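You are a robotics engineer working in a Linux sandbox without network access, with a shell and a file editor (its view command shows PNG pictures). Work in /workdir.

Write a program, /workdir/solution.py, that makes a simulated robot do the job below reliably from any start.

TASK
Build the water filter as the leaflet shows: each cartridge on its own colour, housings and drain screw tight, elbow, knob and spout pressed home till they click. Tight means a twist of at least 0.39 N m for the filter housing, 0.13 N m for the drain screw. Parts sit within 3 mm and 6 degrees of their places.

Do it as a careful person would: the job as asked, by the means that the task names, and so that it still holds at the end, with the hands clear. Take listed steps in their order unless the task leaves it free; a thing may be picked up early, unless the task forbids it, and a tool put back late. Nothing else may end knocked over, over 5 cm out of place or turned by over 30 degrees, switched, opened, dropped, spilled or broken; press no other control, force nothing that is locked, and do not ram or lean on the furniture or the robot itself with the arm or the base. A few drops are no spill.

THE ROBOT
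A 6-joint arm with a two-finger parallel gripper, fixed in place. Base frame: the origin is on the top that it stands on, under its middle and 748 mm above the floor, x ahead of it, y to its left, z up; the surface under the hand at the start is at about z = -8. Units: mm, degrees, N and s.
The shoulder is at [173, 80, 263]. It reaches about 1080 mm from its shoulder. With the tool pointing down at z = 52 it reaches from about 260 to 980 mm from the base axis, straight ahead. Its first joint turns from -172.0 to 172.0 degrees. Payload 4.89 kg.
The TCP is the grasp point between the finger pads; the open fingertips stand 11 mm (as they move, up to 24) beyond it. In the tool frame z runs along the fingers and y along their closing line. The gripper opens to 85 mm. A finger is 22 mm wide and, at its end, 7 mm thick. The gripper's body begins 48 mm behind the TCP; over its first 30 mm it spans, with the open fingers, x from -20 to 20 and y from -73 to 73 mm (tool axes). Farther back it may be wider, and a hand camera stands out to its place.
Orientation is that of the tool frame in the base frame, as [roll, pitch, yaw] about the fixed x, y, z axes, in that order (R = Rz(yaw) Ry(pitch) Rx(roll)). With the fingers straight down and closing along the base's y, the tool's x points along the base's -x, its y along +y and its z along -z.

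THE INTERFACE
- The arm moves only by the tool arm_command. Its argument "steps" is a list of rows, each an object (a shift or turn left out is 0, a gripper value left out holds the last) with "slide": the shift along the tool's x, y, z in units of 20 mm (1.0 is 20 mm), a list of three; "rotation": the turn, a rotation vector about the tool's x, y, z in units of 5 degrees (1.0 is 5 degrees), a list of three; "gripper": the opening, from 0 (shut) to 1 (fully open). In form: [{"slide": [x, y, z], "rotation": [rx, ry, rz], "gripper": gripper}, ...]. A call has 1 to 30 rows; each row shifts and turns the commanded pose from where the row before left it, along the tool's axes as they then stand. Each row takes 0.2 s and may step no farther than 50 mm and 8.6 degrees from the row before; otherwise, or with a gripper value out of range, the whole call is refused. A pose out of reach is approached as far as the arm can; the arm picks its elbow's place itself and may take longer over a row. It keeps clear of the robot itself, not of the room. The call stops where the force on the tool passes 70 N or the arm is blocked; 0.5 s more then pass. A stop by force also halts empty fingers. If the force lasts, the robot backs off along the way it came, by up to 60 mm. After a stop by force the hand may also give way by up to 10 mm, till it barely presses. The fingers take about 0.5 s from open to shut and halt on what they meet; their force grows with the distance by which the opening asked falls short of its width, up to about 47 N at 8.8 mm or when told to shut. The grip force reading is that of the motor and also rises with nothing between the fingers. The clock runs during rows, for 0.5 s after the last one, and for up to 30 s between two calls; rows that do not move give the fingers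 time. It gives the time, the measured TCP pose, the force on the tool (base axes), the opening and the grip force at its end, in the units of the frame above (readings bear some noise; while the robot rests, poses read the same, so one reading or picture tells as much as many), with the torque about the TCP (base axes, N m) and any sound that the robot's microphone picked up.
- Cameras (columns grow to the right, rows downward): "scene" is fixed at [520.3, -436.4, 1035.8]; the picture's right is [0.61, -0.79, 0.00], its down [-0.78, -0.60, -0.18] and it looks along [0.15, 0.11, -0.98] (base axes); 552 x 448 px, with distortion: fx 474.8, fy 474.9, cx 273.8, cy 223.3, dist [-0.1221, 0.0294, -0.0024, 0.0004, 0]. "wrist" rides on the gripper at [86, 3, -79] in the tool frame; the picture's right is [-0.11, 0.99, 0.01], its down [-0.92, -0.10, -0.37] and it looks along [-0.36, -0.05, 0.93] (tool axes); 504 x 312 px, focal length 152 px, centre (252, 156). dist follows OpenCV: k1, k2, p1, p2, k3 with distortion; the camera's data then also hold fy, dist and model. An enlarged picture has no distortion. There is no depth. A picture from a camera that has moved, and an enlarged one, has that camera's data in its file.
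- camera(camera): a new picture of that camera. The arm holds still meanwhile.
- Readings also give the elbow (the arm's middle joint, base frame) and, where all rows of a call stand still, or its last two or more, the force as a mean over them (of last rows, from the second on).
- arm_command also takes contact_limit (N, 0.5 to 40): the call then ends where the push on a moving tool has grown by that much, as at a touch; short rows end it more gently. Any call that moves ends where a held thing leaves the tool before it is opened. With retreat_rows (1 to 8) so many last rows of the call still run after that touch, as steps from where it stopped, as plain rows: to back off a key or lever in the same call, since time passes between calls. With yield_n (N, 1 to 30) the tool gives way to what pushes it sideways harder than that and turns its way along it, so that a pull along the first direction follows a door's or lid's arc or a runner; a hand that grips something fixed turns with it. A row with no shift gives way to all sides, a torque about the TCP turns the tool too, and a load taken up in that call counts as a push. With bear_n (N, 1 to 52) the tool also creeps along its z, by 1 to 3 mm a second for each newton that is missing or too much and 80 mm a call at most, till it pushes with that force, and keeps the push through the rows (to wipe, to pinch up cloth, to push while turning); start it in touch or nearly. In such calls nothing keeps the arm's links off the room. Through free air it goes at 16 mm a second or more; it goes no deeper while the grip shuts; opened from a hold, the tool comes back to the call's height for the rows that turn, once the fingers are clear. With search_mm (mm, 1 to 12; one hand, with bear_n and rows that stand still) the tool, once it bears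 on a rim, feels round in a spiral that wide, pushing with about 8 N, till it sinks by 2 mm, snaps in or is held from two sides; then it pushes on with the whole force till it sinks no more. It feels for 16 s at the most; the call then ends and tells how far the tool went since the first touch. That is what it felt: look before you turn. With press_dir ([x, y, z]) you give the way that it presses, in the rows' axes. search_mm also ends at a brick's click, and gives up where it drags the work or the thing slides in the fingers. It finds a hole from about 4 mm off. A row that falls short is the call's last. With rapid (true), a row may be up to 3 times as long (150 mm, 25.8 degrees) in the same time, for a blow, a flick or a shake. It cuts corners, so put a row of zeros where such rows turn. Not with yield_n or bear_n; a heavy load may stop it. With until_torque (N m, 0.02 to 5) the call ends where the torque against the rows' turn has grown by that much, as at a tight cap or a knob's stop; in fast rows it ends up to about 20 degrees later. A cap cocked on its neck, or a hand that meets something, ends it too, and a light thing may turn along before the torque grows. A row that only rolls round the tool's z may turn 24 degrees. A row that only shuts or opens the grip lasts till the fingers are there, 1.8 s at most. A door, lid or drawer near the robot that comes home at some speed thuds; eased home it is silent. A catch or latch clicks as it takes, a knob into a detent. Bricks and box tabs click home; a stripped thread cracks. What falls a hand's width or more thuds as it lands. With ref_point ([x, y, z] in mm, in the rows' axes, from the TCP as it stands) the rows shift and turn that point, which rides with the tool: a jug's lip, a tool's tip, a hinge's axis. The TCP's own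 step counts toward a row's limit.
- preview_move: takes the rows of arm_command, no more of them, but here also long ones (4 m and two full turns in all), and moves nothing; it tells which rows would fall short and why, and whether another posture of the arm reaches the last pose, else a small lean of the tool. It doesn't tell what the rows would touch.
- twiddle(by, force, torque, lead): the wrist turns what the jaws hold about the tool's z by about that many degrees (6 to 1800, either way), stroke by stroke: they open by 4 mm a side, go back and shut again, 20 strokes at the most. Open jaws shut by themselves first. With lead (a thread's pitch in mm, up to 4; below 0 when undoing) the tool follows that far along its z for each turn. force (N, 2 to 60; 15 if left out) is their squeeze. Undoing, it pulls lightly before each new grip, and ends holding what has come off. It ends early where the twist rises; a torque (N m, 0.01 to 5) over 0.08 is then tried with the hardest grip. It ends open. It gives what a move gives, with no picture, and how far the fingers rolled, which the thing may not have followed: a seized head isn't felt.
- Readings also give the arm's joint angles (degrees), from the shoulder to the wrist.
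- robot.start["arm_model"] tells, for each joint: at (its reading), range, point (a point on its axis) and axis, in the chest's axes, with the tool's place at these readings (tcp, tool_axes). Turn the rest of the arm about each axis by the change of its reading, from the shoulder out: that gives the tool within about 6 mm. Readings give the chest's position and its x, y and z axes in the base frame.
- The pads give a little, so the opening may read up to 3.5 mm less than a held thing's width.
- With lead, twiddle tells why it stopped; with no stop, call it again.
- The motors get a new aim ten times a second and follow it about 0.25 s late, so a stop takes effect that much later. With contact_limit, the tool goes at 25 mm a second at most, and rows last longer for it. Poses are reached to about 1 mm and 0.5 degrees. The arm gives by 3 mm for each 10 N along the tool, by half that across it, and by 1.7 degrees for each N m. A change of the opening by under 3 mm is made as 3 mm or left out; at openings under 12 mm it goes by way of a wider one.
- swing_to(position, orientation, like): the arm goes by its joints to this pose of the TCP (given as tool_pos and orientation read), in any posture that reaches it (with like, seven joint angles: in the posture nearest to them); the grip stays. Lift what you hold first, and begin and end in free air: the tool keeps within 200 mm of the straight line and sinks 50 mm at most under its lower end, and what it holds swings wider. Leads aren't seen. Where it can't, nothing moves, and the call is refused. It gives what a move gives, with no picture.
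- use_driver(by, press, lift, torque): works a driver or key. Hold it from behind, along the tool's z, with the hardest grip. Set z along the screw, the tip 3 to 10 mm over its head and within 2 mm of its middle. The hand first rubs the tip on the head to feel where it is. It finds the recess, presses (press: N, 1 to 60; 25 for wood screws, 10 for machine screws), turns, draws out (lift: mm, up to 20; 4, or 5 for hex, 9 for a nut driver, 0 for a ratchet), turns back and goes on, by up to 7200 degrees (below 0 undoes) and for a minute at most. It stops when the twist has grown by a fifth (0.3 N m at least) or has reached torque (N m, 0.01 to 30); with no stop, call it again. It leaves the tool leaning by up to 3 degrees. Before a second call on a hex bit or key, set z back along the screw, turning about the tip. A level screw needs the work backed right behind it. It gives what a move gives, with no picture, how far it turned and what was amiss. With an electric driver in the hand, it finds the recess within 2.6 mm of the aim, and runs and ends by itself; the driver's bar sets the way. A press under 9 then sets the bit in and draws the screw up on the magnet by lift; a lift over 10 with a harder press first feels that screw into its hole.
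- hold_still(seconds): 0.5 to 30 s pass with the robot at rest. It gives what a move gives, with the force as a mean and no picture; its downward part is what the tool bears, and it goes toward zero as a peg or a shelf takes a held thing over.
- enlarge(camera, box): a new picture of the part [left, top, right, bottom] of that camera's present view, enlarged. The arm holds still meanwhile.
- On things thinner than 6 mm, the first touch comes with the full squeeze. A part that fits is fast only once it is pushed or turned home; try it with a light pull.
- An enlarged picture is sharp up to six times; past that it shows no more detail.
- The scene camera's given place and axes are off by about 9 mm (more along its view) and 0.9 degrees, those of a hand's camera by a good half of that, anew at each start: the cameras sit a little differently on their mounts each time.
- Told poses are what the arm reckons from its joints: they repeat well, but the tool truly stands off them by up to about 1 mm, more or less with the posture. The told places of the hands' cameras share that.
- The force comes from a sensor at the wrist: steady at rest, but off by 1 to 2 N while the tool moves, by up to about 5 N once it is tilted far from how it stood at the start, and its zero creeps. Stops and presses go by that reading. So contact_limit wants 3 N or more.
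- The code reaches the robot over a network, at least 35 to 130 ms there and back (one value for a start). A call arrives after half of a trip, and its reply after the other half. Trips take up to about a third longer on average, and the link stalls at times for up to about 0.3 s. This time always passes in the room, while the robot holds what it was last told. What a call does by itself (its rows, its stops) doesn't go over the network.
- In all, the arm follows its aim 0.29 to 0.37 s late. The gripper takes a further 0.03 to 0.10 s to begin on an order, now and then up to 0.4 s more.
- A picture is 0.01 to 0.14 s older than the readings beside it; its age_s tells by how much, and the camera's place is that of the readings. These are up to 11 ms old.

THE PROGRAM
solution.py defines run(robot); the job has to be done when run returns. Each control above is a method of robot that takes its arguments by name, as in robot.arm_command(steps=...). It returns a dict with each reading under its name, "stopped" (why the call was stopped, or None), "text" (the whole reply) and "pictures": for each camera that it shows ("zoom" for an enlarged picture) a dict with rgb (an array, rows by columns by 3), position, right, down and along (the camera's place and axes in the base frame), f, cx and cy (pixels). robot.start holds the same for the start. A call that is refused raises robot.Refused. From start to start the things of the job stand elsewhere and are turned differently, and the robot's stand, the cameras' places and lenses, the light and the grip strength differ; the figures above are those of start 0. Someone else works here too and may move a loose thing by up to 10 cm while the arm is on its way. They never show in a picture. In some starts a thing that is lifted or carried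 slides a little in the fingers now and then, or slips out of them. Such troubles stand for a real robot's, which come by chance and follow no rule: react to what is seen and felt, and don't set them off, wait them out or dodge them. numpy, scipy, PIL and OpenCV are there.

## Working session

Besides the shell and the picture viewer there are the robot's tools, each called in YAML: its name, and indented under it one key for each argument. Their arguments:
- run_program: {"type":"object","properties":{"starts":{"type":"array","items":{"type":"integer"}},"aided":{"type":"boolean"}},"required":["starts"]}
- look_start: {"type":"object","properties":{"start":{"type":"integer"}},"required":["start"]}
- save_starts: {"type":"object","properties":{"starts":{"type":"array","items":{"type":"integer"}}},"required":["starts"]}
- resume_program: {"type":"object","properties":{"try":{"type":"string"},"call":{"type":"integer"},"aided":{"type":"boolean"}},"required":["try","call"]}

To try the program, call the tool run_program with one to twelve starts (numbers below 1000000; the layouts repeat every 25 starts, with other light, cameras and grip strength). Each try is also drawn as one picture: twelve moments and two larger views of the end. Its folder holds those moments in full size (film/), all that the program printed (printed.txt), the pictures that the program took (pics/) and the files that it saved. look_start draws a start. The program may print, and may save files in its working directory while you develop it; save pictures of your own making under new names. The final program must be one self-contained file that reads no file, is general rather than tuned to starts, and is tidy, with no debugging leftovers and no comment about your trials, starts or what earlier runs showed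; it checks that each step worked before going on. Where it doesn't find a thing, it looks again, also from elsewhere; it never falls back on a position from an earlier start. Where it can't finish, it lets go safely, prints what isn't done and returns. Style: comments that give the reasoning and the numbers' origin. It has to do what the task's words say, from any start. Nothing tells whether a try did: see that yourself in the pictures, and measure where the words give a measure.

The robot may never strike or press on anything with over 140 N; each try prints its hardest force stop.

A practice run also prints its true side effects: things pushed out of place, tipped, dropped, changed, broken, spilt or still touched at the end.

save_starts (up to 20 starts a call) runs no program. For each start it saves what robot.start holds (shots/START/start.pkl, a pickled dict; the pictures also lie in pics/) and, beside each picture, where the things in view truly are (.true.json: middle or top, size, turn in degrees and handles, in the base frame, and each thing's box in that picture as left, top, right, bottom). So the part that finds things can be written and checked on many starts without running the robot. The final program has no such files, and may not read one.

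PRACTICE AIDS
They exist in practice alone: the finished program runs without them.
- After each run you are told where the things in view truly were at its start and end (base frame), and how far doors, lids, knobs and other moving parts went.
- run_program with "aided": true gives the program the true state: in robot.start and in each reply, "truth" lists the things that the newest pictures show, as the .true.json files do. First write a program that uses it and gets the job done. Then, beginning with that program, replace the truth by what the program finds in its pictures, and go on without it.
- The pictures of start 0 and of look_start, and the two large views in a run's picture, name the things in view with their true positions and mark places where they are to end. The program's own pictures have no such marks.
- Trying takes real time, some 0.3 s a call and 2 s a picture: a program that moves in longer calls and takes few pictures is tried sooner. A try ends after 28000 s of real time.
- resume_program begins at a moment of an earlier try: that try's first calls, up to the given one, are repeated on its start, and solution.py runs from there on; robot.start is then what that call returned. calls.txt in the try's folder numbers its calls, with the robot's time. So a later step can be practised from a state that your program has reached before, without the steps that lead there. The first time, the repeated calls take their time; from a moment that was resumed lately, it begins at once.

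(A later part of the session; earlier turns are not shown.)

View /workdir/tmp/m1.png

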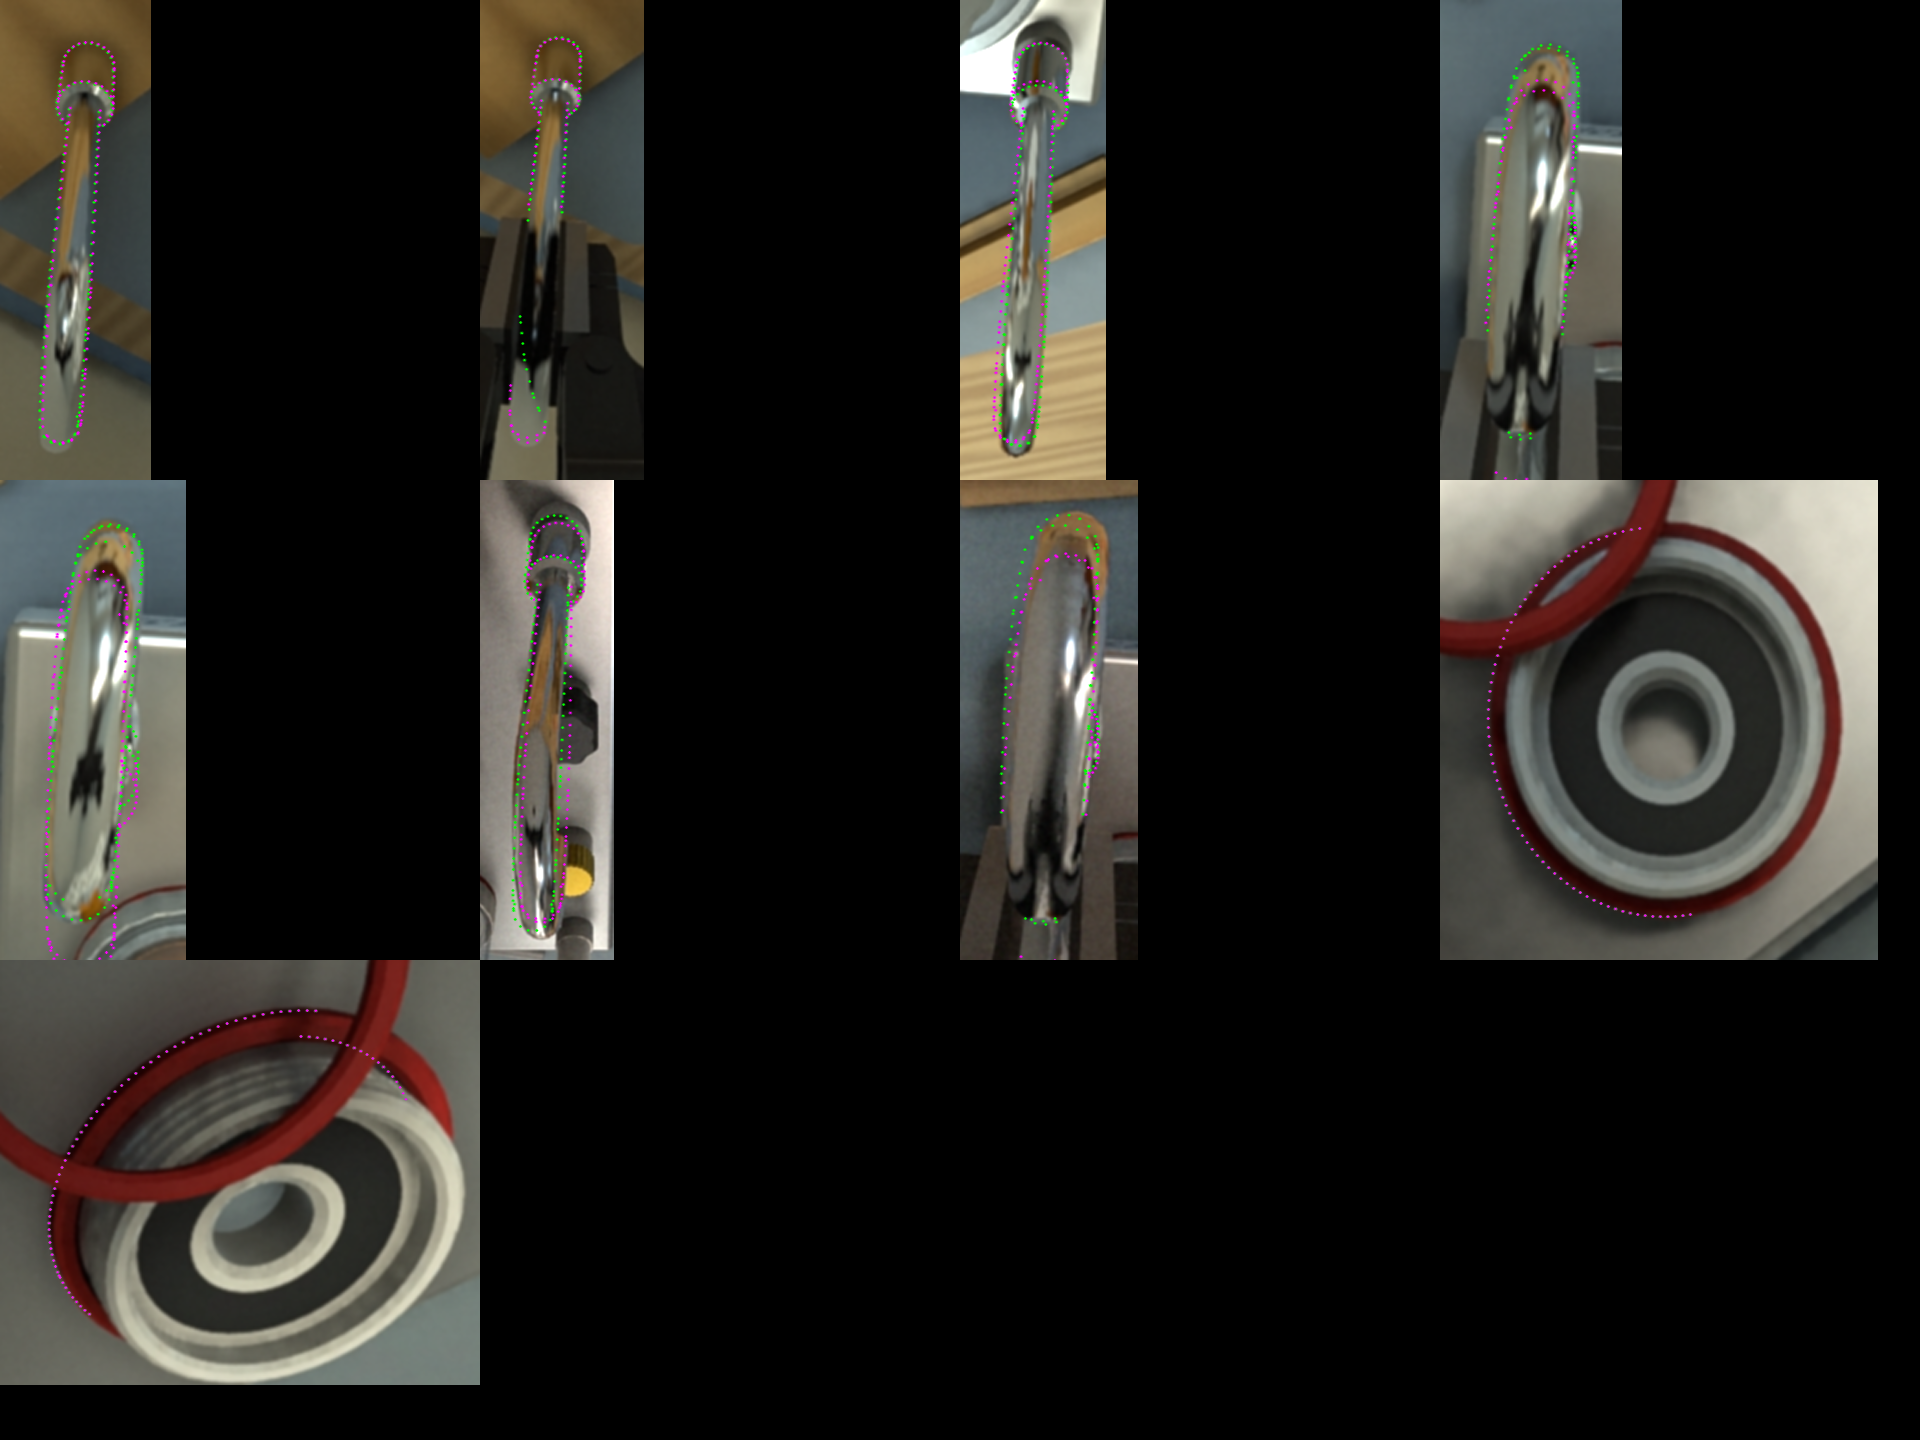

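```bash
cd /workdir && ls && wc -l src/*.py && cat build.py
```

```text
build.py
ed.py
exp
last.sh
montage.py
pics
runs
shots
sol.py
solution.py
src
start0
tmp
   254 src/a_geometry.py
   214 src/b_arm.py
    97 src/c_parts.py
   381 src/d_vision.py
   206 src/e_search.py
   189 src/f_bench.py
   313 src/g_plan.py
   217 src/h_scout.py
   433 src/i_job.py
  2304 total
import sys,glob
src=''.join(open(f).read() for f in sorted(glob.glob('/workdir/src/*.py')))
for f in sys.argv[1:]: src+='\n'+(open(f).read() if f.endswith('.py') else f)+'\n'
open('/workdir/solution.py','w').write(src.rstrip()+'\n')
open('/workdir/sol.py','w').write(''.join(open(f).read() for f in sorted(glob.glob('/workdir/src/*.py'))))
compile(src,'solution.py','exec')
```

```bash
cd /workdir && cat src/h_scout.py
```

```text
# --------------------------------------------------------------------------------------------------
# Looking round: the robot moves its camera to find the base and the parts.
# --------------------------------------------------------------------------------------------------

# Views of the whole bench as heading from the base's, distance and tilt: two of the near half and
# two of the far one. They are taken from above the leaflets, which stand 290 mm high.
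OVERVIEWS = [(28, 450, 0), (9, 740, -15), (-16, 770, -20), (-22, 450, 0)]
OVERVIEW_HEIGHT = 420.0
SURE = 0.4  # in a close view, a part is there if this share of its outline is
SURER = 0.5  # the same for the rings, which show plainly, and which the bosses resemble


class Scout:
    def __init__(self, robot):
        self.arm = Arm(robot)
        self.camera, self.bench = Camera(self.arm), Bench()
        self.planner = Planner(self.arm, self.camera, self.bench)

    def body(self):
        part = self.bench.held
        return self.planner.body(self.arm.opening, self.bench.hold @ part.shape.skin if part else ())

    def keep_track(self):
        """Update where the held part is. Jaws that have shut have lost it."""
        bench = self.bench
        if bench.held:
            bench.held.pose = self.arm.pose @ bench.hold
            if self.arm.opening < 2:
                bench.held = None
                raise Trouble('it has slipped out of the jaws')
            if 'left the tool' in str(self.arm.stopped):
                raise Trouble('it is slipping')

    def travel(self, goal):
        arm, bench = self.arm, self.bench
        arm.unloaded()
        way = self.planner.route(arm.pose, goal, self.body(), Obstacles(bench.obstacles(bench.held)))
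        # A tight stretch is taken slowly, ready to stop at a touch.
        for tight, stretch in itertools.groupby(way, key=lambda step: step[1]):
            arm.follow([pose for pose, _ in stretch], **({'contact_limit': 12} if tight else {}))
            note('  tight', arm.pose.p) if tight else 0  # DEV
            self.keep_track()
            if arm.stopped:
                raise Blocked(arm.stopped)

    def overview(self, bearing, radius, tilt):
        self.travel(Pose(radius * level(bearing) + OVERVIEW_HEIGHT * UP, tool_axes(bearing + 180, tilt)))
        return self.camera.panorama()

    def overviews(self):
        return [self.overview(heading(self.bench.base.p) + aside, radius, tilt) for aside, radius, tilt in OVERVIEWS]

    def survey(self):
        """Find the base, learn the camera's error on it, and take stock of the parts."""
        bench, camera = self.bench, self.camera
        for bearing in (-15, 25, -55, 65):
            shots = [self.overview(bearing, 520, 0)]
            base, scale, share = find_base(shots)
            if share > 0.45:
                break
        else:
            raise Trouble('the filter base is nowhere to be seen')
        bench.base = base
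        shots += self.overviews()
        base, scale, camera.correction = calibrate(base, scale, shots, camera.correction, (18, 6, 2))
        bench.set_up(base, scale, shots)
        close = self.round_base()
        base, bench.scale, camera.correction = calibrate(base, scale, shots + close, camera.correction, (9, 2, 1))
        bench.boards = [board.placed(base @ bench.base.inverse()) for board in bench.boards]
        bench.base, bench.table = base, base.p[2]
        bench.discs = bench.disc_colours(close)
        for part in bench.take_stock(shots):
            if not (part.pose and self.inspect(part)):
                self.search(part, shots, bench.places(bench.centre, BENCH_RADIUS))
        bench.push_walls_back()

    def round_base(self):
        """Close views of the base. The camera's offset shows only where the hand turns between them."""
        bench, planner = self.bench, self.planner
        points = bench.base @ Shape(BASE_RODS, bench.scale).skin
        body, obstacles = self.body(), Obstacles(bench.obstacles())
        shots = []
        for aside, tilt in ((110, 35), (180, 20), (180, -30), (260, -20)):
            axes = tool_axes(heading(bench.base.p) + aside, tilt)
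            pose = Pose(points.mean(axis=0) - axes @ (self.camera.lens.p + 280 * unit((-0.1, 0, 1))), axes)
            # The parts aren't found yet; the tallest of them stands 160 mm high.
            pose = planner.rise(pose, body, 185)[-1]
            if planner.least_gap(pose, body, obstacles) > 20 and self.arm.can_reach(pose):
                self.travel(pose)
                shots.append(self.camera.look(points, 15, 0.6))
        return shots

    def views(self, part, points, distance, pixel_size, count=2):
        """Pictures of the points from several sides."""
        shots = []
        for _ in range(count):
            self.travel(self.planner.viewpoint(points, self.body(), part, [shot.eye for shot in shots], distance))
            shots.append(self.camera.look(points, 15, pixel_size))
        return shots

    def glance(self, part, spread=RESTING, least=SURE):
        """Match the part in a picture taken from where the hand is."""
        return self.match(part, [self.camera.look(part.pose @ part.shape.skin)], spread, least)

    def inspect(self, part):
        """The same, but more freely and from two sides."""
        return self.match(part, self.views(part, part.pose @ part.shape.skin, 230, 0.45), LOOSE, SURE)

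    def match(self, part, shots, spread, least):
        """Refine the part's pose. False if it isn't there, None if too little of it is in view to tell."""
        shape, guess, solids = part.shape, part.pose, self.bench.solids(part)
        if max(shot.share_in_view(shape, guess, solids) for shot in shots) < 0.35:
            note('  hidden', part.kind.name)  # DEV
            return None
        pose, share = fit(shape, guess, shots, spread, 5.0, solids)
        # A part that has shifted, leant over or turned still has some of its lines in place, so these are tried too.
        hooked = part.kind is SPOUT and guess.z[2] > 0.9
        leans = ground_grid((0, 0), 12 * (hooked or spread is LOOSE and abs(guess.z[2]) > 0.15), 0, 3)
        shifts = ground_grid((0, 0), 15 if spread[0] > 1 else 2.4, 0, 1.2)
        for turns in [leans] + [np.outer(range(-20, 21, 4), UP)] * int(hooked):
            low_end = min(guess.p, guess @ (2 * shape.middle * UP), key=lambda end: end[2])
            other, rival = seek(shape, [guess.turned(turn(guess.R @ by), low_end) for by in turns], shifts, shots, spread, solids)
            if rival > share + (0.05 if dist(other @ shape.middle, pose @ shape.middle) > 4 else 0.15):
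                note('  rival %.2f %.2f' % (share, rival), other.p - pose.p)  # DEV
                guess, pose, share = other, other, rival
        note('  match', part.kind.name, len(shots), '%.2f' % share, pose @ part.shape.middle - part.middle, '%.1f' % angle_between(pose.z, part.pose.z), _true(part, pose))  # DEV
        there = bool(share > (SURER if part.kind is RING else least))
        if there:
            part.pose = pose
        return there

    def search(self, part, shots, places):
        """Take a close look at where these pictures suggest that the part is. False if it isn't there."""
        part.pose = None
        for _, part.pose in itertools.islice(self.bench.candidates(part, shots, places, thorough=True), 4):
            if self.inspect(part):
                return True
        part.pose = None
        return False

    def find(self, part):
        """Find a part that may not be where it was: there, then round there, then all over the bench."""
        bench, last = self.bench, part.pose
        try:
            if last:
                bench.unsure, places = part.solids(), bench.places(part.middle, 170)
                if self.inspect(part) or self.search(part, self.views(part, places, 330, 1.1, 3), places):
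                    return
            if not self.search(part, self.overviews(), bench.places(bench.centre, BENCH_RADIUS)):
                raise Trouble('it is nowhere to be seen')
        except Trouble:
            part.pose = last
            raise
        finally:
            bench.unsure = []
            bench.push_walls_back()

    def sight_base(self):
        """Measure the base anew from where the hand is. False if it had to be sought from elsewhere."""
        bench = self.bench
        shape = bench.assembly()
        solids = [solid for part in bench.parts if part.pose and not part.seated for solid in part.solids()]
        shot = self.camera.look(bench.base @ shape.skin, 15, 0.9)
        pose, share = fit(shape, bench.base, [shot], FLAT, 5.0, solids)
        note('  base %.2f' % share, pose.p - bench.base.p, '%.2f' % pose.angle_to(bench.base), pose.p)  # DEV
        if share > 0.33:
            bench.move_base(pose)
            return True
        for radius, sweep in ((130, 30), (200, 180)):
            places = ground_grid(bench.base.p, radius + 100, bench.table + 50, 40)
            shots = self.views(None, places, 2 * radius + 120, 1.1)
            poses = [bench.base.turned(turn(UP * yaw)) for yaw in np.arange(-sweep, sweep, 2.5)]
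            pose, share = seek(shape, poses, ground_grid((0, 0), radius, 0), shots, FLAT)
            note('  base sought %.2f' % share, pose.p - bench.base.p, '%.2f' % pose.angle_to(bench.base), pose.p)  # DEV
            if share > 0.33:
                bench.move_base(pose)
                return False
        raise Trouble('the base is nowhere to be seen')

    def sight_seat(self, part):
        """The same, and most closely where the part is to go."""
        bench = self.bench
        if not self.sight_base():
            return False
        seat = bench.seat(part, 0)
        guide = Shape(PORT_RODS if part.kind.entry == PORT_TOP else BOSS_RODS, bench.scale)
        shot = self.camera.look(seat @ guide.skin, 8, 0.3)
        solids = [solid for solid in bench.solids() if solid.distance(seat @ guide.skin).max() > 2]
        pose, share = fit(guide, seat, [shot], (0.7, 0.7, 0.01, 0.01, 0.01, 0.01), 2.0, solids)
        note('  guide %.2f' % share, pose.p - seat.p)  # DEV
        if share > 0.3:
            bench.move_base(bench.base.shifted(pose.p - seat.p))
        return True

    def sight_hold(self):
        """See whether the held part has slid in the jaws, and allow for it."""
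        arm, bench = self.arm, self.bench
        part, pose, shape = bench.held, arm.pose @ bench.hold, bench.held.shape
        pads = arm.pose @ Pose((tip_length(arm.opening) - GRIP_DEPTH) * UP)
        shot = self.camera.look(pose @ shape.skin, 15)
        stayed = fit(shape, pose, [shot], np.full(6, 0.3), 1.5, frame=pads)[1]
        slid, share = fit(shape, pose, [shot], SLIPPED, 5.0, frame=pads)
        if stayed < SURE:
            shot = self.camera.look(pose @ shape.skin, 20 + shape.reach, 0.6)
            poses = [pose.turned(turn(angle * pads.y), pads.p) for angle in np.arange(-45, 45, 120 / shape.reach)]
            shifts = ground_grid((0, 0), 18, 0, 1.5)[:, [0, 2, 1]] @ pads.R.T
            slid, share = max((slid, share), seek(shape, poses, shifts, [shot], SLIPPED, frame=pads),
                              key=lambda found: found[1])
        # One view tells little along its sight lines, so only a shift across them counts.
        before, after = pose @ shape.skin, slid @ shape.skin
        aside = np.linalg.norm(np.cross(after - before, unit(before - shot.eye)), axis=1).max()
        note('  in hand %.2f %.2f aside %.1f' % (stayed, share, aside), arm.pose.R.T @ (slid @ shape.middle - pose @ shape.middle), turn_vector(arm.pose.R.T @ slid.R @ pose.R.T @ arm.pose.R), _true(part, pose), _true(part, slid))  # DEV
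        if aside > 1.2 and share > max(stayed + 0.05, 0.3):
            bench.hold = arm.pose.inverse() @ slid
        self.keep_track()
```

```bash
cd /workdir && cat src/i_job.py
```

```text
# --------------------------------------------------------------------------------------------------
# The job.
# --------------------------------------------------------------------------------------------------

# The leaflet's steps 6 to 8: each fitting, its port, and its heading on the base.
FITTINGS = [(SCREW, PORTS[1], 0), (ELBOW, PORTS[0], 180), (KNOB, PORTS[2], 0), (SPOUT, PORTS[3], -90)]
# For each thread its pitch, and the twist to leave it at: well over the 0.39 and 0.13 N m asked.
THREADS = {HOUSING: (3.0, 0.56), SCREW: (1.75, 0.26)}
PUSH_FITS = (ELBOW, KNOB, SPOUT)


class Fitter(Scout):
    """Takes the parts to the base one by one and makes them fast."""

    def come_down(self, way):
        """Follow the way to its last pose, slowly enough to stop at a touch."""
        arm, goal = self.arm, way[-1]
        arm.unloaded()
        if arm.follow(way[:-1] + [goal.shifted(8 * unit(way[-2].p - goal.p))], contact_limit=8):
            arm.trim()
            arm.follow([goal], step=3, contact_limit=6)
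        if arm.stopped and dist(arm.pose.p, goal.p) > 3:
            raise Blocked('something is in the way')

    def reach_for(self, part, tool, opening):
        """Bring the hand to a pose at the part, following the part if it is a little off."""
        planner, planned = self.planner, part.pose
        way = planner.way_out(tool, opening, Obstacles(self.bench.obstacles()), planner.hover(part, planned))[1]
        self.travel(way[-1])
        if (self.sight_base() if part.seated else self.glance(part)) is False:
            raise Trouble('it is not where it was')
        if part.seated and part.kind in (SCREW, ELBOW, KNOB):
            self.glance(part, (1, 1, 0.3, 0.1, 0.1, 3))
        motion = part.pose @ planned.inverse()
        if abs(planned.z[2]) > 0.9 and part.kind.period < 360:
            motion = Pose(part.middle - planned @ part.shape.middle)
        if dist(motion @ tool.p, tool.p) > 6:
            raise Trouble('it has shifted')
        part.failed_grasps.append(tool)
        self.arm.grip(opening)
        self.come_down([motion @ pose for pose in way[::-1]])
        part.failed_grasps.pop()

    def take_hold(self, part, grasp):
        """Grip the part, and see how it sits in the jaws."""
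        arm, bench, kind = self.arm, self.bench, part.kind
        flip = part.pose.inverse() @ grasp.tool @ grasp.hold
        self.reach_for(part, grasp.tool, grasp.opening)
        arm.grip(0)
        note('  gripped', arm.opening, '%.1f' % grasp.width, arm.force, arm.squeeze)  # DEV
        part.pose = part.pose @ flip
        # Level jaws don't tilt what stands straight, nor a round part that lies flat.
        steep = abs(part.pose.z[2])
        lean = 0.7 if steep > 0.999 and kind is not SPOUT or steep < 0.04 and kind.period < 360 else 3
        slide = 0.8 if part.seated else 3
        # The pads give by up to 3.5 mm. While the part still rests on something its height is
        # known, so one view places it.
        if abs(arm.opening - grasp.width) > 3.5 or (
                self.glance(part, (slide, slide, 0.4, lean, lean, 8), 0.28) is False and not part.seated):
            part.failed_grasps.append(grasp.tool)
            arm.grip(grasp.opening - RELEASE)
            raise Trouble('the jaws missed it')
        bench.held, bench.hold = part, arm.pose.inverse() @ part.pose

    def lift(self, by):
        """Lift the held part free. No part weighs over 2 N, so a harder pull means that it is caught."""
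        arm, part, start = self.arm, self.bench.held, self.arm.pose
        arm.shift(by * UP, contact_limit=6 if self.has_entered(part) else 12)
        self.keep_track()
        if arm.stopped and dist(arm.pose.p, start.p) < by - LIFT / 2:
            note('  lift', arm.pose.p - start.p, arm.force, arm.stopped)  # DEV
            part.stuck = part.kind in THREADS and self.has_entered(part)
            part.failed_grasps.append(start)
            arm.bear(1)
            self.keep_track()
            self.bench.held = None
            raise Trouble("it doesn't come up")

    def carry(self, *poses, **options):
        """Move the held part straight through the poses. False if that was stopped."""
        done = self.arm.follow([pose @ self.bench.hold.inverse() for pose in poses], **options)
        self.keep_track()
        return done

    def insert(self, part, goal):
        """Carry the held part over its seat and lower it into it, to the goal pose."""
        arm, bench, planner = self.arm, self.bench, self.planner
        on_base, depth = bench.base.inverse() @ goal, part.scale * (part.kind.entry - part.kind.rest)
        for _ in range(4):
            above = (bench.base @ on_base).shifted((depth + LIFT) * UP) @ bench.hold.inverse()
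            self.travel(above)
            self.sight_hold()
            if not self.sight_seat(part):
                continue
            goal = bench.base @ on_base
            tool = goal @ bench.hold.inverse()
            if planner.least_gap(tool, planner.body(arm.opening + RELEASE), Obstacles(bench.obstacles(part))) < -2.5:
                raise Trouble('held like this, it leaves the hand no room')
            if dist(tool.p[:2], above.p[:2]) < 10 and tool.angle_to(above) < 5 and self.lower(part, goal, depth):
                return
        raise Trouble("it won't go into its seat")

    def lower(self, part, goal, depth):
        """Lower the held part to the goal, feeling for the way where it catches. False if it stays caught."""
        arm, kind = self.arm, part.kind
        # A push fit stops short: at a knock it would click home, whichever way it faces.
        end = 1 if kind in PUSH_FITS else -kind.slack - 1
        # A housing that rests on the rim of its boss sinks when it is let go, or when it is turned.
        near_enough = kind.slack * (2 if kind is HOUSING else 1)

        def left():
            self.keep_track()
            return part.pose.p[2] - goal.p[2]

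        for height in (12, 7, 3):
            arm.trim()
            if not self.carry(goal.shifted((depth + height) * UP), contact_limit=6):
                break
        note('  over', part.pose.p - goal.p, arm.zero)  # DEV
        for _ in range(3):
            # At 10 mm/s the arm's lag adds only some 10 N to a touch; down a tube it may go faster.
            for height, step in [(depth - 5, 2), (12, 5)] * int(depth > 20) + [(end, 2)]:
                if height < left() and not arm.shift((height - left()) * UP, step=step, contact_limit=4):
                    break
            caught = left()
            note('  down', part.pose.p - goal.p, arm.force, arm.stopped and arm.stopped[:40])  # DEV
            if caught < 2.5 or kind is RING:
                break
            if kind not in PUSH_FITS:
                arm.bear(7)
                arm.bear(1)
                note('  searched', part.pose.p - goal.p, arm.force)  # DEV
            if left() < near_enough or left() > caught - 2 and not self.feel_round():
                break
        if left() < near_enough:
            return True
        self.lift(depth + LIFT - left())
        return False

    def feel_round(self):
        """Slide the held part in widening circles over the edge that it has caught on. True if it sinks."""
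        arm, caught = self.arm, self.arm.pose.p[2]
        # Only the arm's spring pushes, with 13 N, so the part can't shoot home when it slips in.
        low = arm.aim.shifted((caught - arm.aim.p[2] - 4) * UP)
        for offset in np.concatenate([1.5 * ring * spokes(4 * ring + 1) for ring in range(5)]):
            arm.follow([low.shifted(offset)], step=2)
            if arm.pose.p[2] < caught - 2:
                break
        note('    wriggled', offset, arm.pose.p - low.p, arm.force)  # DEV
        arm.shift((arm.pose.p - arm.aim.p) * UP)
        return arm.pose.p[2] < caught - 1.5

    def set_down(self, goal):
        """Carry the held part to a pose on the table and lower it till it touches."""
        part = self.bench.held
        self.travel(goal.shifted(LIFT * UP) @ self.bench.hold.inverse())
        self.sight_hold()
        self.arm.trim()
        self.carry(goal.shifted(10 * UP), goal.shifted(-8 * UP), step=2, contact_limit=4)
        part.pose = part.pose.shifted((goal.p - part.pose.p) * UP)

    def let_go(self, part, opening):
        """Open the jaws that far and take the hand up and away from the part."""
        arm, planner = self.arm, self.planner
        opening = min(opening, FULL_OPENING)
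        arm.grip(opening)
        arm.unloaded()
        self.bench.held = None
        height = planner.hover(part, part.pose) if part.pose else CLUTTER
        cost, way = planner.way_out(arm.pose, opening, Obstacles(self.bench.obstacles()), height)
        note('  slow way out') if cost == np.inf else 0  # DEV
        arm.follow(way[1:] + [FULL_OPENING], **({'contact_limit': 12} if cost == np.inf else {}))

    def transfer(self, part, move):
        """Make one move with the part, into its seat or aside."""
        note('  plan az %.0f tilt %.0f -> az %.0f tilt %.0f cost %.0f %.0f' % (heading(move.grasp.tool.y) + 90, np.degrees(np.arcsin(move.grasp.tool.x[2])), heading((move.goal @ move.grasp.hold.inverse()).y) + 90, np.degrees(np.arcsin((move.goal @ move.grasp.hold.inverse()).x[2])), move.grasp.cost, move.cost), move.goal.p)  # DEV
        self.take_hold(part, move.grasp)
        self.lift(LIFT)
        if self.over_seat(part, move.goal):
            self.insert(part, move.goal)
        else:
            self.set_down(move.goal)
        self.let_go(part, self.arm.opening + RELEASE)

    def over_seat(self, part, pose, within=10):
        return part.at is not None and pose is not None and dist(pose.p[:2], self.bench.seat(part, 0).p[:2]) < within

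    def has_entered(self, part):
        return self.over_seat(part, part.pose, 30) and part.pose.p[2] < self.bench.seat(part, part.kind.entry).p[2] + 5

    def locate(self, part):
        """See where the part is, and whether that is in its seat and the right way round."""
        bench, kind = self.bench, part.kind

        def settle():
            height = kind.home if part.fast or kind is RING else kind.rest
            part.pose = Pose(bench.on_base(part.at, height), turn(UP * heading(part.pose.x)))

        expected = self.over_seat(part, part.pose, 30) and abs(part.pose.z[2]) > 0.8
        if expected:
            settle()
        if not (expected and self.glance(part, SEATED) and self.sits(part)):
            if expected:
                # Work on the part may have dragged the base.
                self.sight_base()
                settle()
            if part.fast or part.stuck:
                self.inspect(part)
            else:
                part.seated = False
                self.find(part)
        part.seated = part.fast or part.stuck or part.at is not None and self.sits(part)
        if part.seated:
            part.proud = part.middle[2] - (bench.seat(part, kind.home) @ part.shape.middle)[2]
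            note('  proud %.1f' % part.proud)  # DEV
            if kind is not RING:
                settle()

    def sits(self, part):
        kind, seat = part.kind, self.bench.seat(part, part.kind.home if part.fast else part.kind.rest)
        off = seat.local(part.middle) - part.shape.middle
        lean = angle_between(part.pose.z * np.sign(part.pose.z[2]) if kind.two_ended else part.pose.z, UP)
        yaw = heading(seat.R.T @ part.pose.x) if kind.period == 360 else 0
        note('  sits', off, 'lean %.1f yaw %.1f' % (lean, yaw))  # DEV
        if kind is RING:
            return np.hypot(*off[:2]) < 5 and lean < 30
        foot = off if kind.two_ended else seat.local(part.pose.p)
        # The spout is set upright and turned true when it is pressed home.
        true = lean < 10 and abs(yaw) < 20 if kind is SPOUT else lean < 6 and abs(yaw) < 3.5
        return np.hypot(*foot[:2]) < 3 and off[2] < kind.slack and true

    def tamp(self, part):
        """Push a ring that hangs on its boss down, with a fingertip on either side of the boss."""
        arm, bench = self.arm, self.bench
        opening = 2 * BOSS_RADIUS * bench.scale + 2.5
        tips = bench.on_base(part.at, PLATE_TOP + 5)
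        poses = self.planner.rolls(tips + tip_length(opening) * UP, opening, Obstacles(bench.obstacles(part)))
        # The jaws close along the ring's slope, so that one finger meets its highest point.
        tool = max(poses, key=lambda pose: abs(pose.y @ unit(part.pose.z * (1, 1, 0))) - pose.angle_to(arm.pose) / 900)
        self.reach_for(part, tool.shifted(28 * UP), opening)
        arm.shift(-30 * UP, step=3, contact_limit=8)
        note('  tamped', arm.pose.p - tool.p, arm.force)  # DEV
        arm.shift(3 * UP)
        self.let_go(part, opening + 3)

    def screw_down(self, part):
        """Turn the part down its thread stroke by stroke, and tighten it."""
        arm, bench, kind = self.arm, self.bench, part.kind
        pitch, twist = THREADS[kind]
        _, height, width, _ = kind.grips[0]
        width, opening = width * part.scale, width * part.scale + 8
        lowest = bench.on_base(part.at, kind.home + height - GRIP_DEPTH) + tip_length(width) * UP
        poses = self.planner.rolls(lowest, opening, Obstacles(bench.obstacles(part)))
        stroke = 5 * (len(poses) - 1)
        note('  stroke', stroke)  # DEV
        if stroke < 15:
            raise Trouble('no room to turn it')
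        self.reach_for(part, poses[0].shifted(part.scale * (kind.rest - kind.home) * UP), opening)
        first, idle = arm.q[5], arm.torque[2]

        def regrip(closed):
            arm.unloaded()
            back = arm.screwing(first - arm.q[5])[:-1] + [Pose(arm.pose.p, poses[0].R)] * 2
            arm.follow([opening] + back + [closed], swing=22)

        # A light grip slips at the thread's end, before the base turns or the thread strips.
        light, needed, turned = width - 1.8, 360 * part.scale * (kind.rest - kind.home) / pitch, 0.0
        arm.grip(light)
        for _ in range(int(2 * needed / stroke) + 3):
            advance = min(pitch * stroke / 360, arm.pose.p[2] - lowest[2])
            swing = 5 if kind is HOUSING and turned + stroke > 0.7 * needed else 15
            arm.follow(arm.screwing(stroke, advance), swing=swing, until_torque=twist / 3)
            turned += arm.q[5] - first
            note('  turned %.0f' % turned, arm.pose.p - lowest, arm.force, arm.torque[2], arm.opening, arm.squeeze, arm.stopped and arm.stopped[:40]) if kind is HOUSING or arm.stopped or turned % 360 < stroke else 0  # DEV
            if arm.stopped or arm.torque[2] > idle + twist / 3:
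                regrip(0)
                part.fast = self.tighten(idle + twist, min(0.7 * stroke, 40), 12 * (kind is HOUSING))
                if part.fast:
                    break
            regrip(light)
        self.let_go(part, opening)

    def tighten(self, twist, room, weight):
        """Turn on in small steps till the twist, read between them, is that high."""
        arm = self.arm
        # Leaning on the part holds the base against the twist; the arm gives 3 mm for 10 N.
        lean = 0.3 * weight * UP
        arm.shift(-lean)
        for _ in range(int(room / 2)):
            arm.follow(arm.screwing(2))
            note('    twist', arm.q[5], arm.torque[2], arm.force)  # DEV
            if arm.torque[2] > twist:
                return True
        arm.shift(lean)
        return False

    def press_home(self, part):
        """Press the part down till it clicks: the spout by its pipe, the others with the shut fingertips."""
        arm, planner, others = self.arm, self.planner, self.bench.obstacles(part)
        if part.kind is SPOUT:
            grasp = next(planner.picks(part, part.pose, planner.grasps(part, part.pose, SPOUT.grips[:1]), others), None)
            if grasp is None:
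                raise Trouble('no way to grip it')
            self.take_hold(part, grasp)
            # Its hook's weight makes it lean in its port.
            arm.unloaded()
            self.carry(self.bench.seat(part, SPOUT.rest))
        else:
            poses = planner.rolls(part.pose @ ((2 * part.shape.middle[2] + tip_length(0)) * UP), 0, Obstacles(others))
            self.reach_for(part, poses[len(poses) // 2].shifted(5 * UP), 0)
            arm.shift(-10 * UP, step=2, contact_limit=4)
        # A push fit takes up to 49 N; the last pushes add to the 52 N that bearing gives at most.
        start = arm.pose
        for force in (10, 25, 40, 52, 52, None, None, None):
            if force:
                arm.bear(force)
            else:
                arm.shift(-1.5 * UP)
            note('  press', force, arm.pose.p, arm.force, arm.heard)  # DEV
            part.fast = 'snap' in arm.heard or 'click' in arm.heard
            if part.fast or dist(arm.pose.p, start.p) > 10:
                break
        arm.bear(1)
        self.let_go(part, arm.opening + STRADDLE * (part.kind is SPOUT))

    def recover(self, part, trouble):
        """Free the hand, and see how things stand now."""
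        arm, bench = self.arm, self.bench
        arm.rest()
        if bench.held and arm.opening > 2 and not self.has_entered(part):
            goal = self.planner.way_to_unload(part, Grasp(arm.pose, arm.pose @ bench.hold, arm.opening, 0))
            if goal:
                self.set_down(goal)
            else:
                self.carry(part.pose.shifted(-400 * UP), contact_limit=4)
        if arm.opening < FULL_OPENING - 3 or isinstance(trouble, Blocked):
            self.let_go(part, arm.opening + RELEASE)
        if isinstance(trouble, Blocked):
            near = [other for other in bench.parts if other is not part and other.pose and not other.seated
                    and dist(other.middle[:2], arm.pose.p[:2]) < 200]
            self.sight_base()
            for other in near:
                self.find(other)
        self.locate(part)

    def work_on(self, part, step):
        """Repeat the step, which tells when there is no more to do, and get over any trouble. False if it fails."""
        trouble, troubles = None, []
        for _ in range(14):
            try:
                if trouble or not part.pose:
                    self.recover(part, trouble)
                    trouble = None
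                if step(part):
                    return True
                self.locate(part)
            except Trouble as new:
                print(f'{part.kind.name}: {new}')
                trouble = new
                troubles.append(str(new))
                if troubles.count(str(new)) == 5:
                    break
        return False

    def install(self, part):
        kind = part.kind
        if not part.seated:
            self.arm.heard = ''
            self.transfer(part, self.planner.next_move(part))
        elif kind in THREADS and not part.fast:
            self.screw_down(part)
        elif kind in PUSH_FITS and not part.fast:
            self.press_home(part)
        elif kind is RING and part.proud > 1.5:
            self.tamp(part)
        else:
            return part.proud < min(kind.slack, 5)
        return False

    def move_clear(self, part):
        moves = self.planner.moves_aside(part) if self.planner.hemmed_in(part) else []
        if moves:
            self.transfer(part, moves[0])
        return not moves

    def steps(self):
        """The leaflet's steps: each kind of part, its place on the base and its heading there."""
        bench = self.bench
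        # The hand mostly comes from the robot's side, so the farthest boss is served first.
        order = np.argsort([-np.linalg.norm(bench.on_base(at, 0)) for at in BOSSES])
        return [(row[boss], BOSSES[boss], 0) for row in ([RING] * 3, [TUBE] * 3, bench.discs, [HOUSING] * 3)
                for boss in order] + FITTINGS

    def build(self):
        """Take the steps in their order. Gives the names of the parts that are left."""
        bench, steps = self.bench, self.steps()
        for number, (kind, at, facing) in enumerate(steps):
            loose = [part for part in bench.parts if part.at is None]
            # While only the rings are on, the hand still gets at what lies close by the base.
            for part in loose if number == 3 else ():
                if part.kind not in (TUBE, SPOUT):
                    self.work_on(part, self.move_clear)
            part = min((part for part in loose if part.kind is kind), key=self.planner.pick_cost)
            part.at, part.facing = at, facing
            note('PART', number, part.kind.name, part.at[0])  # DEV
            if not self.work_on(part, self.install):
                return [kind.name for kind, _, _ in steps[number:]]
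        return []

    def stand_back(self):
        """Set down what may still be held, and take the open hand well clear."""
        arm, part = self.arm, self.bench.held
        arm.unloaded()
        if part:
            arm.shift(-400 * UP, contact_limit=4)
            part.pose = arm.pose @ self.bench.hold
            self.let_go(part, arm.opening + RELEASE)
        bearing = heading(arm.pose.p)
        try:
            self.travel(Pose(520 * level(bearing) + OVERVIEW_HEIGHT * UP, tool_axes(bearing + 180)))
        except Trouble as trouble:
            print(f'The hand stays where it is: {trouble}')


def run(robot):
    fitter = Fitter(robot)
    try:
        fitter.survey()
        left = fitter.build()
        print('Not done: ' + ', '.join(left) if left else 'The water filter is built.')
    except Trouble as trouble:
        print(f'Nothing is done: {trouble}')
    fitter.stand_back()
```

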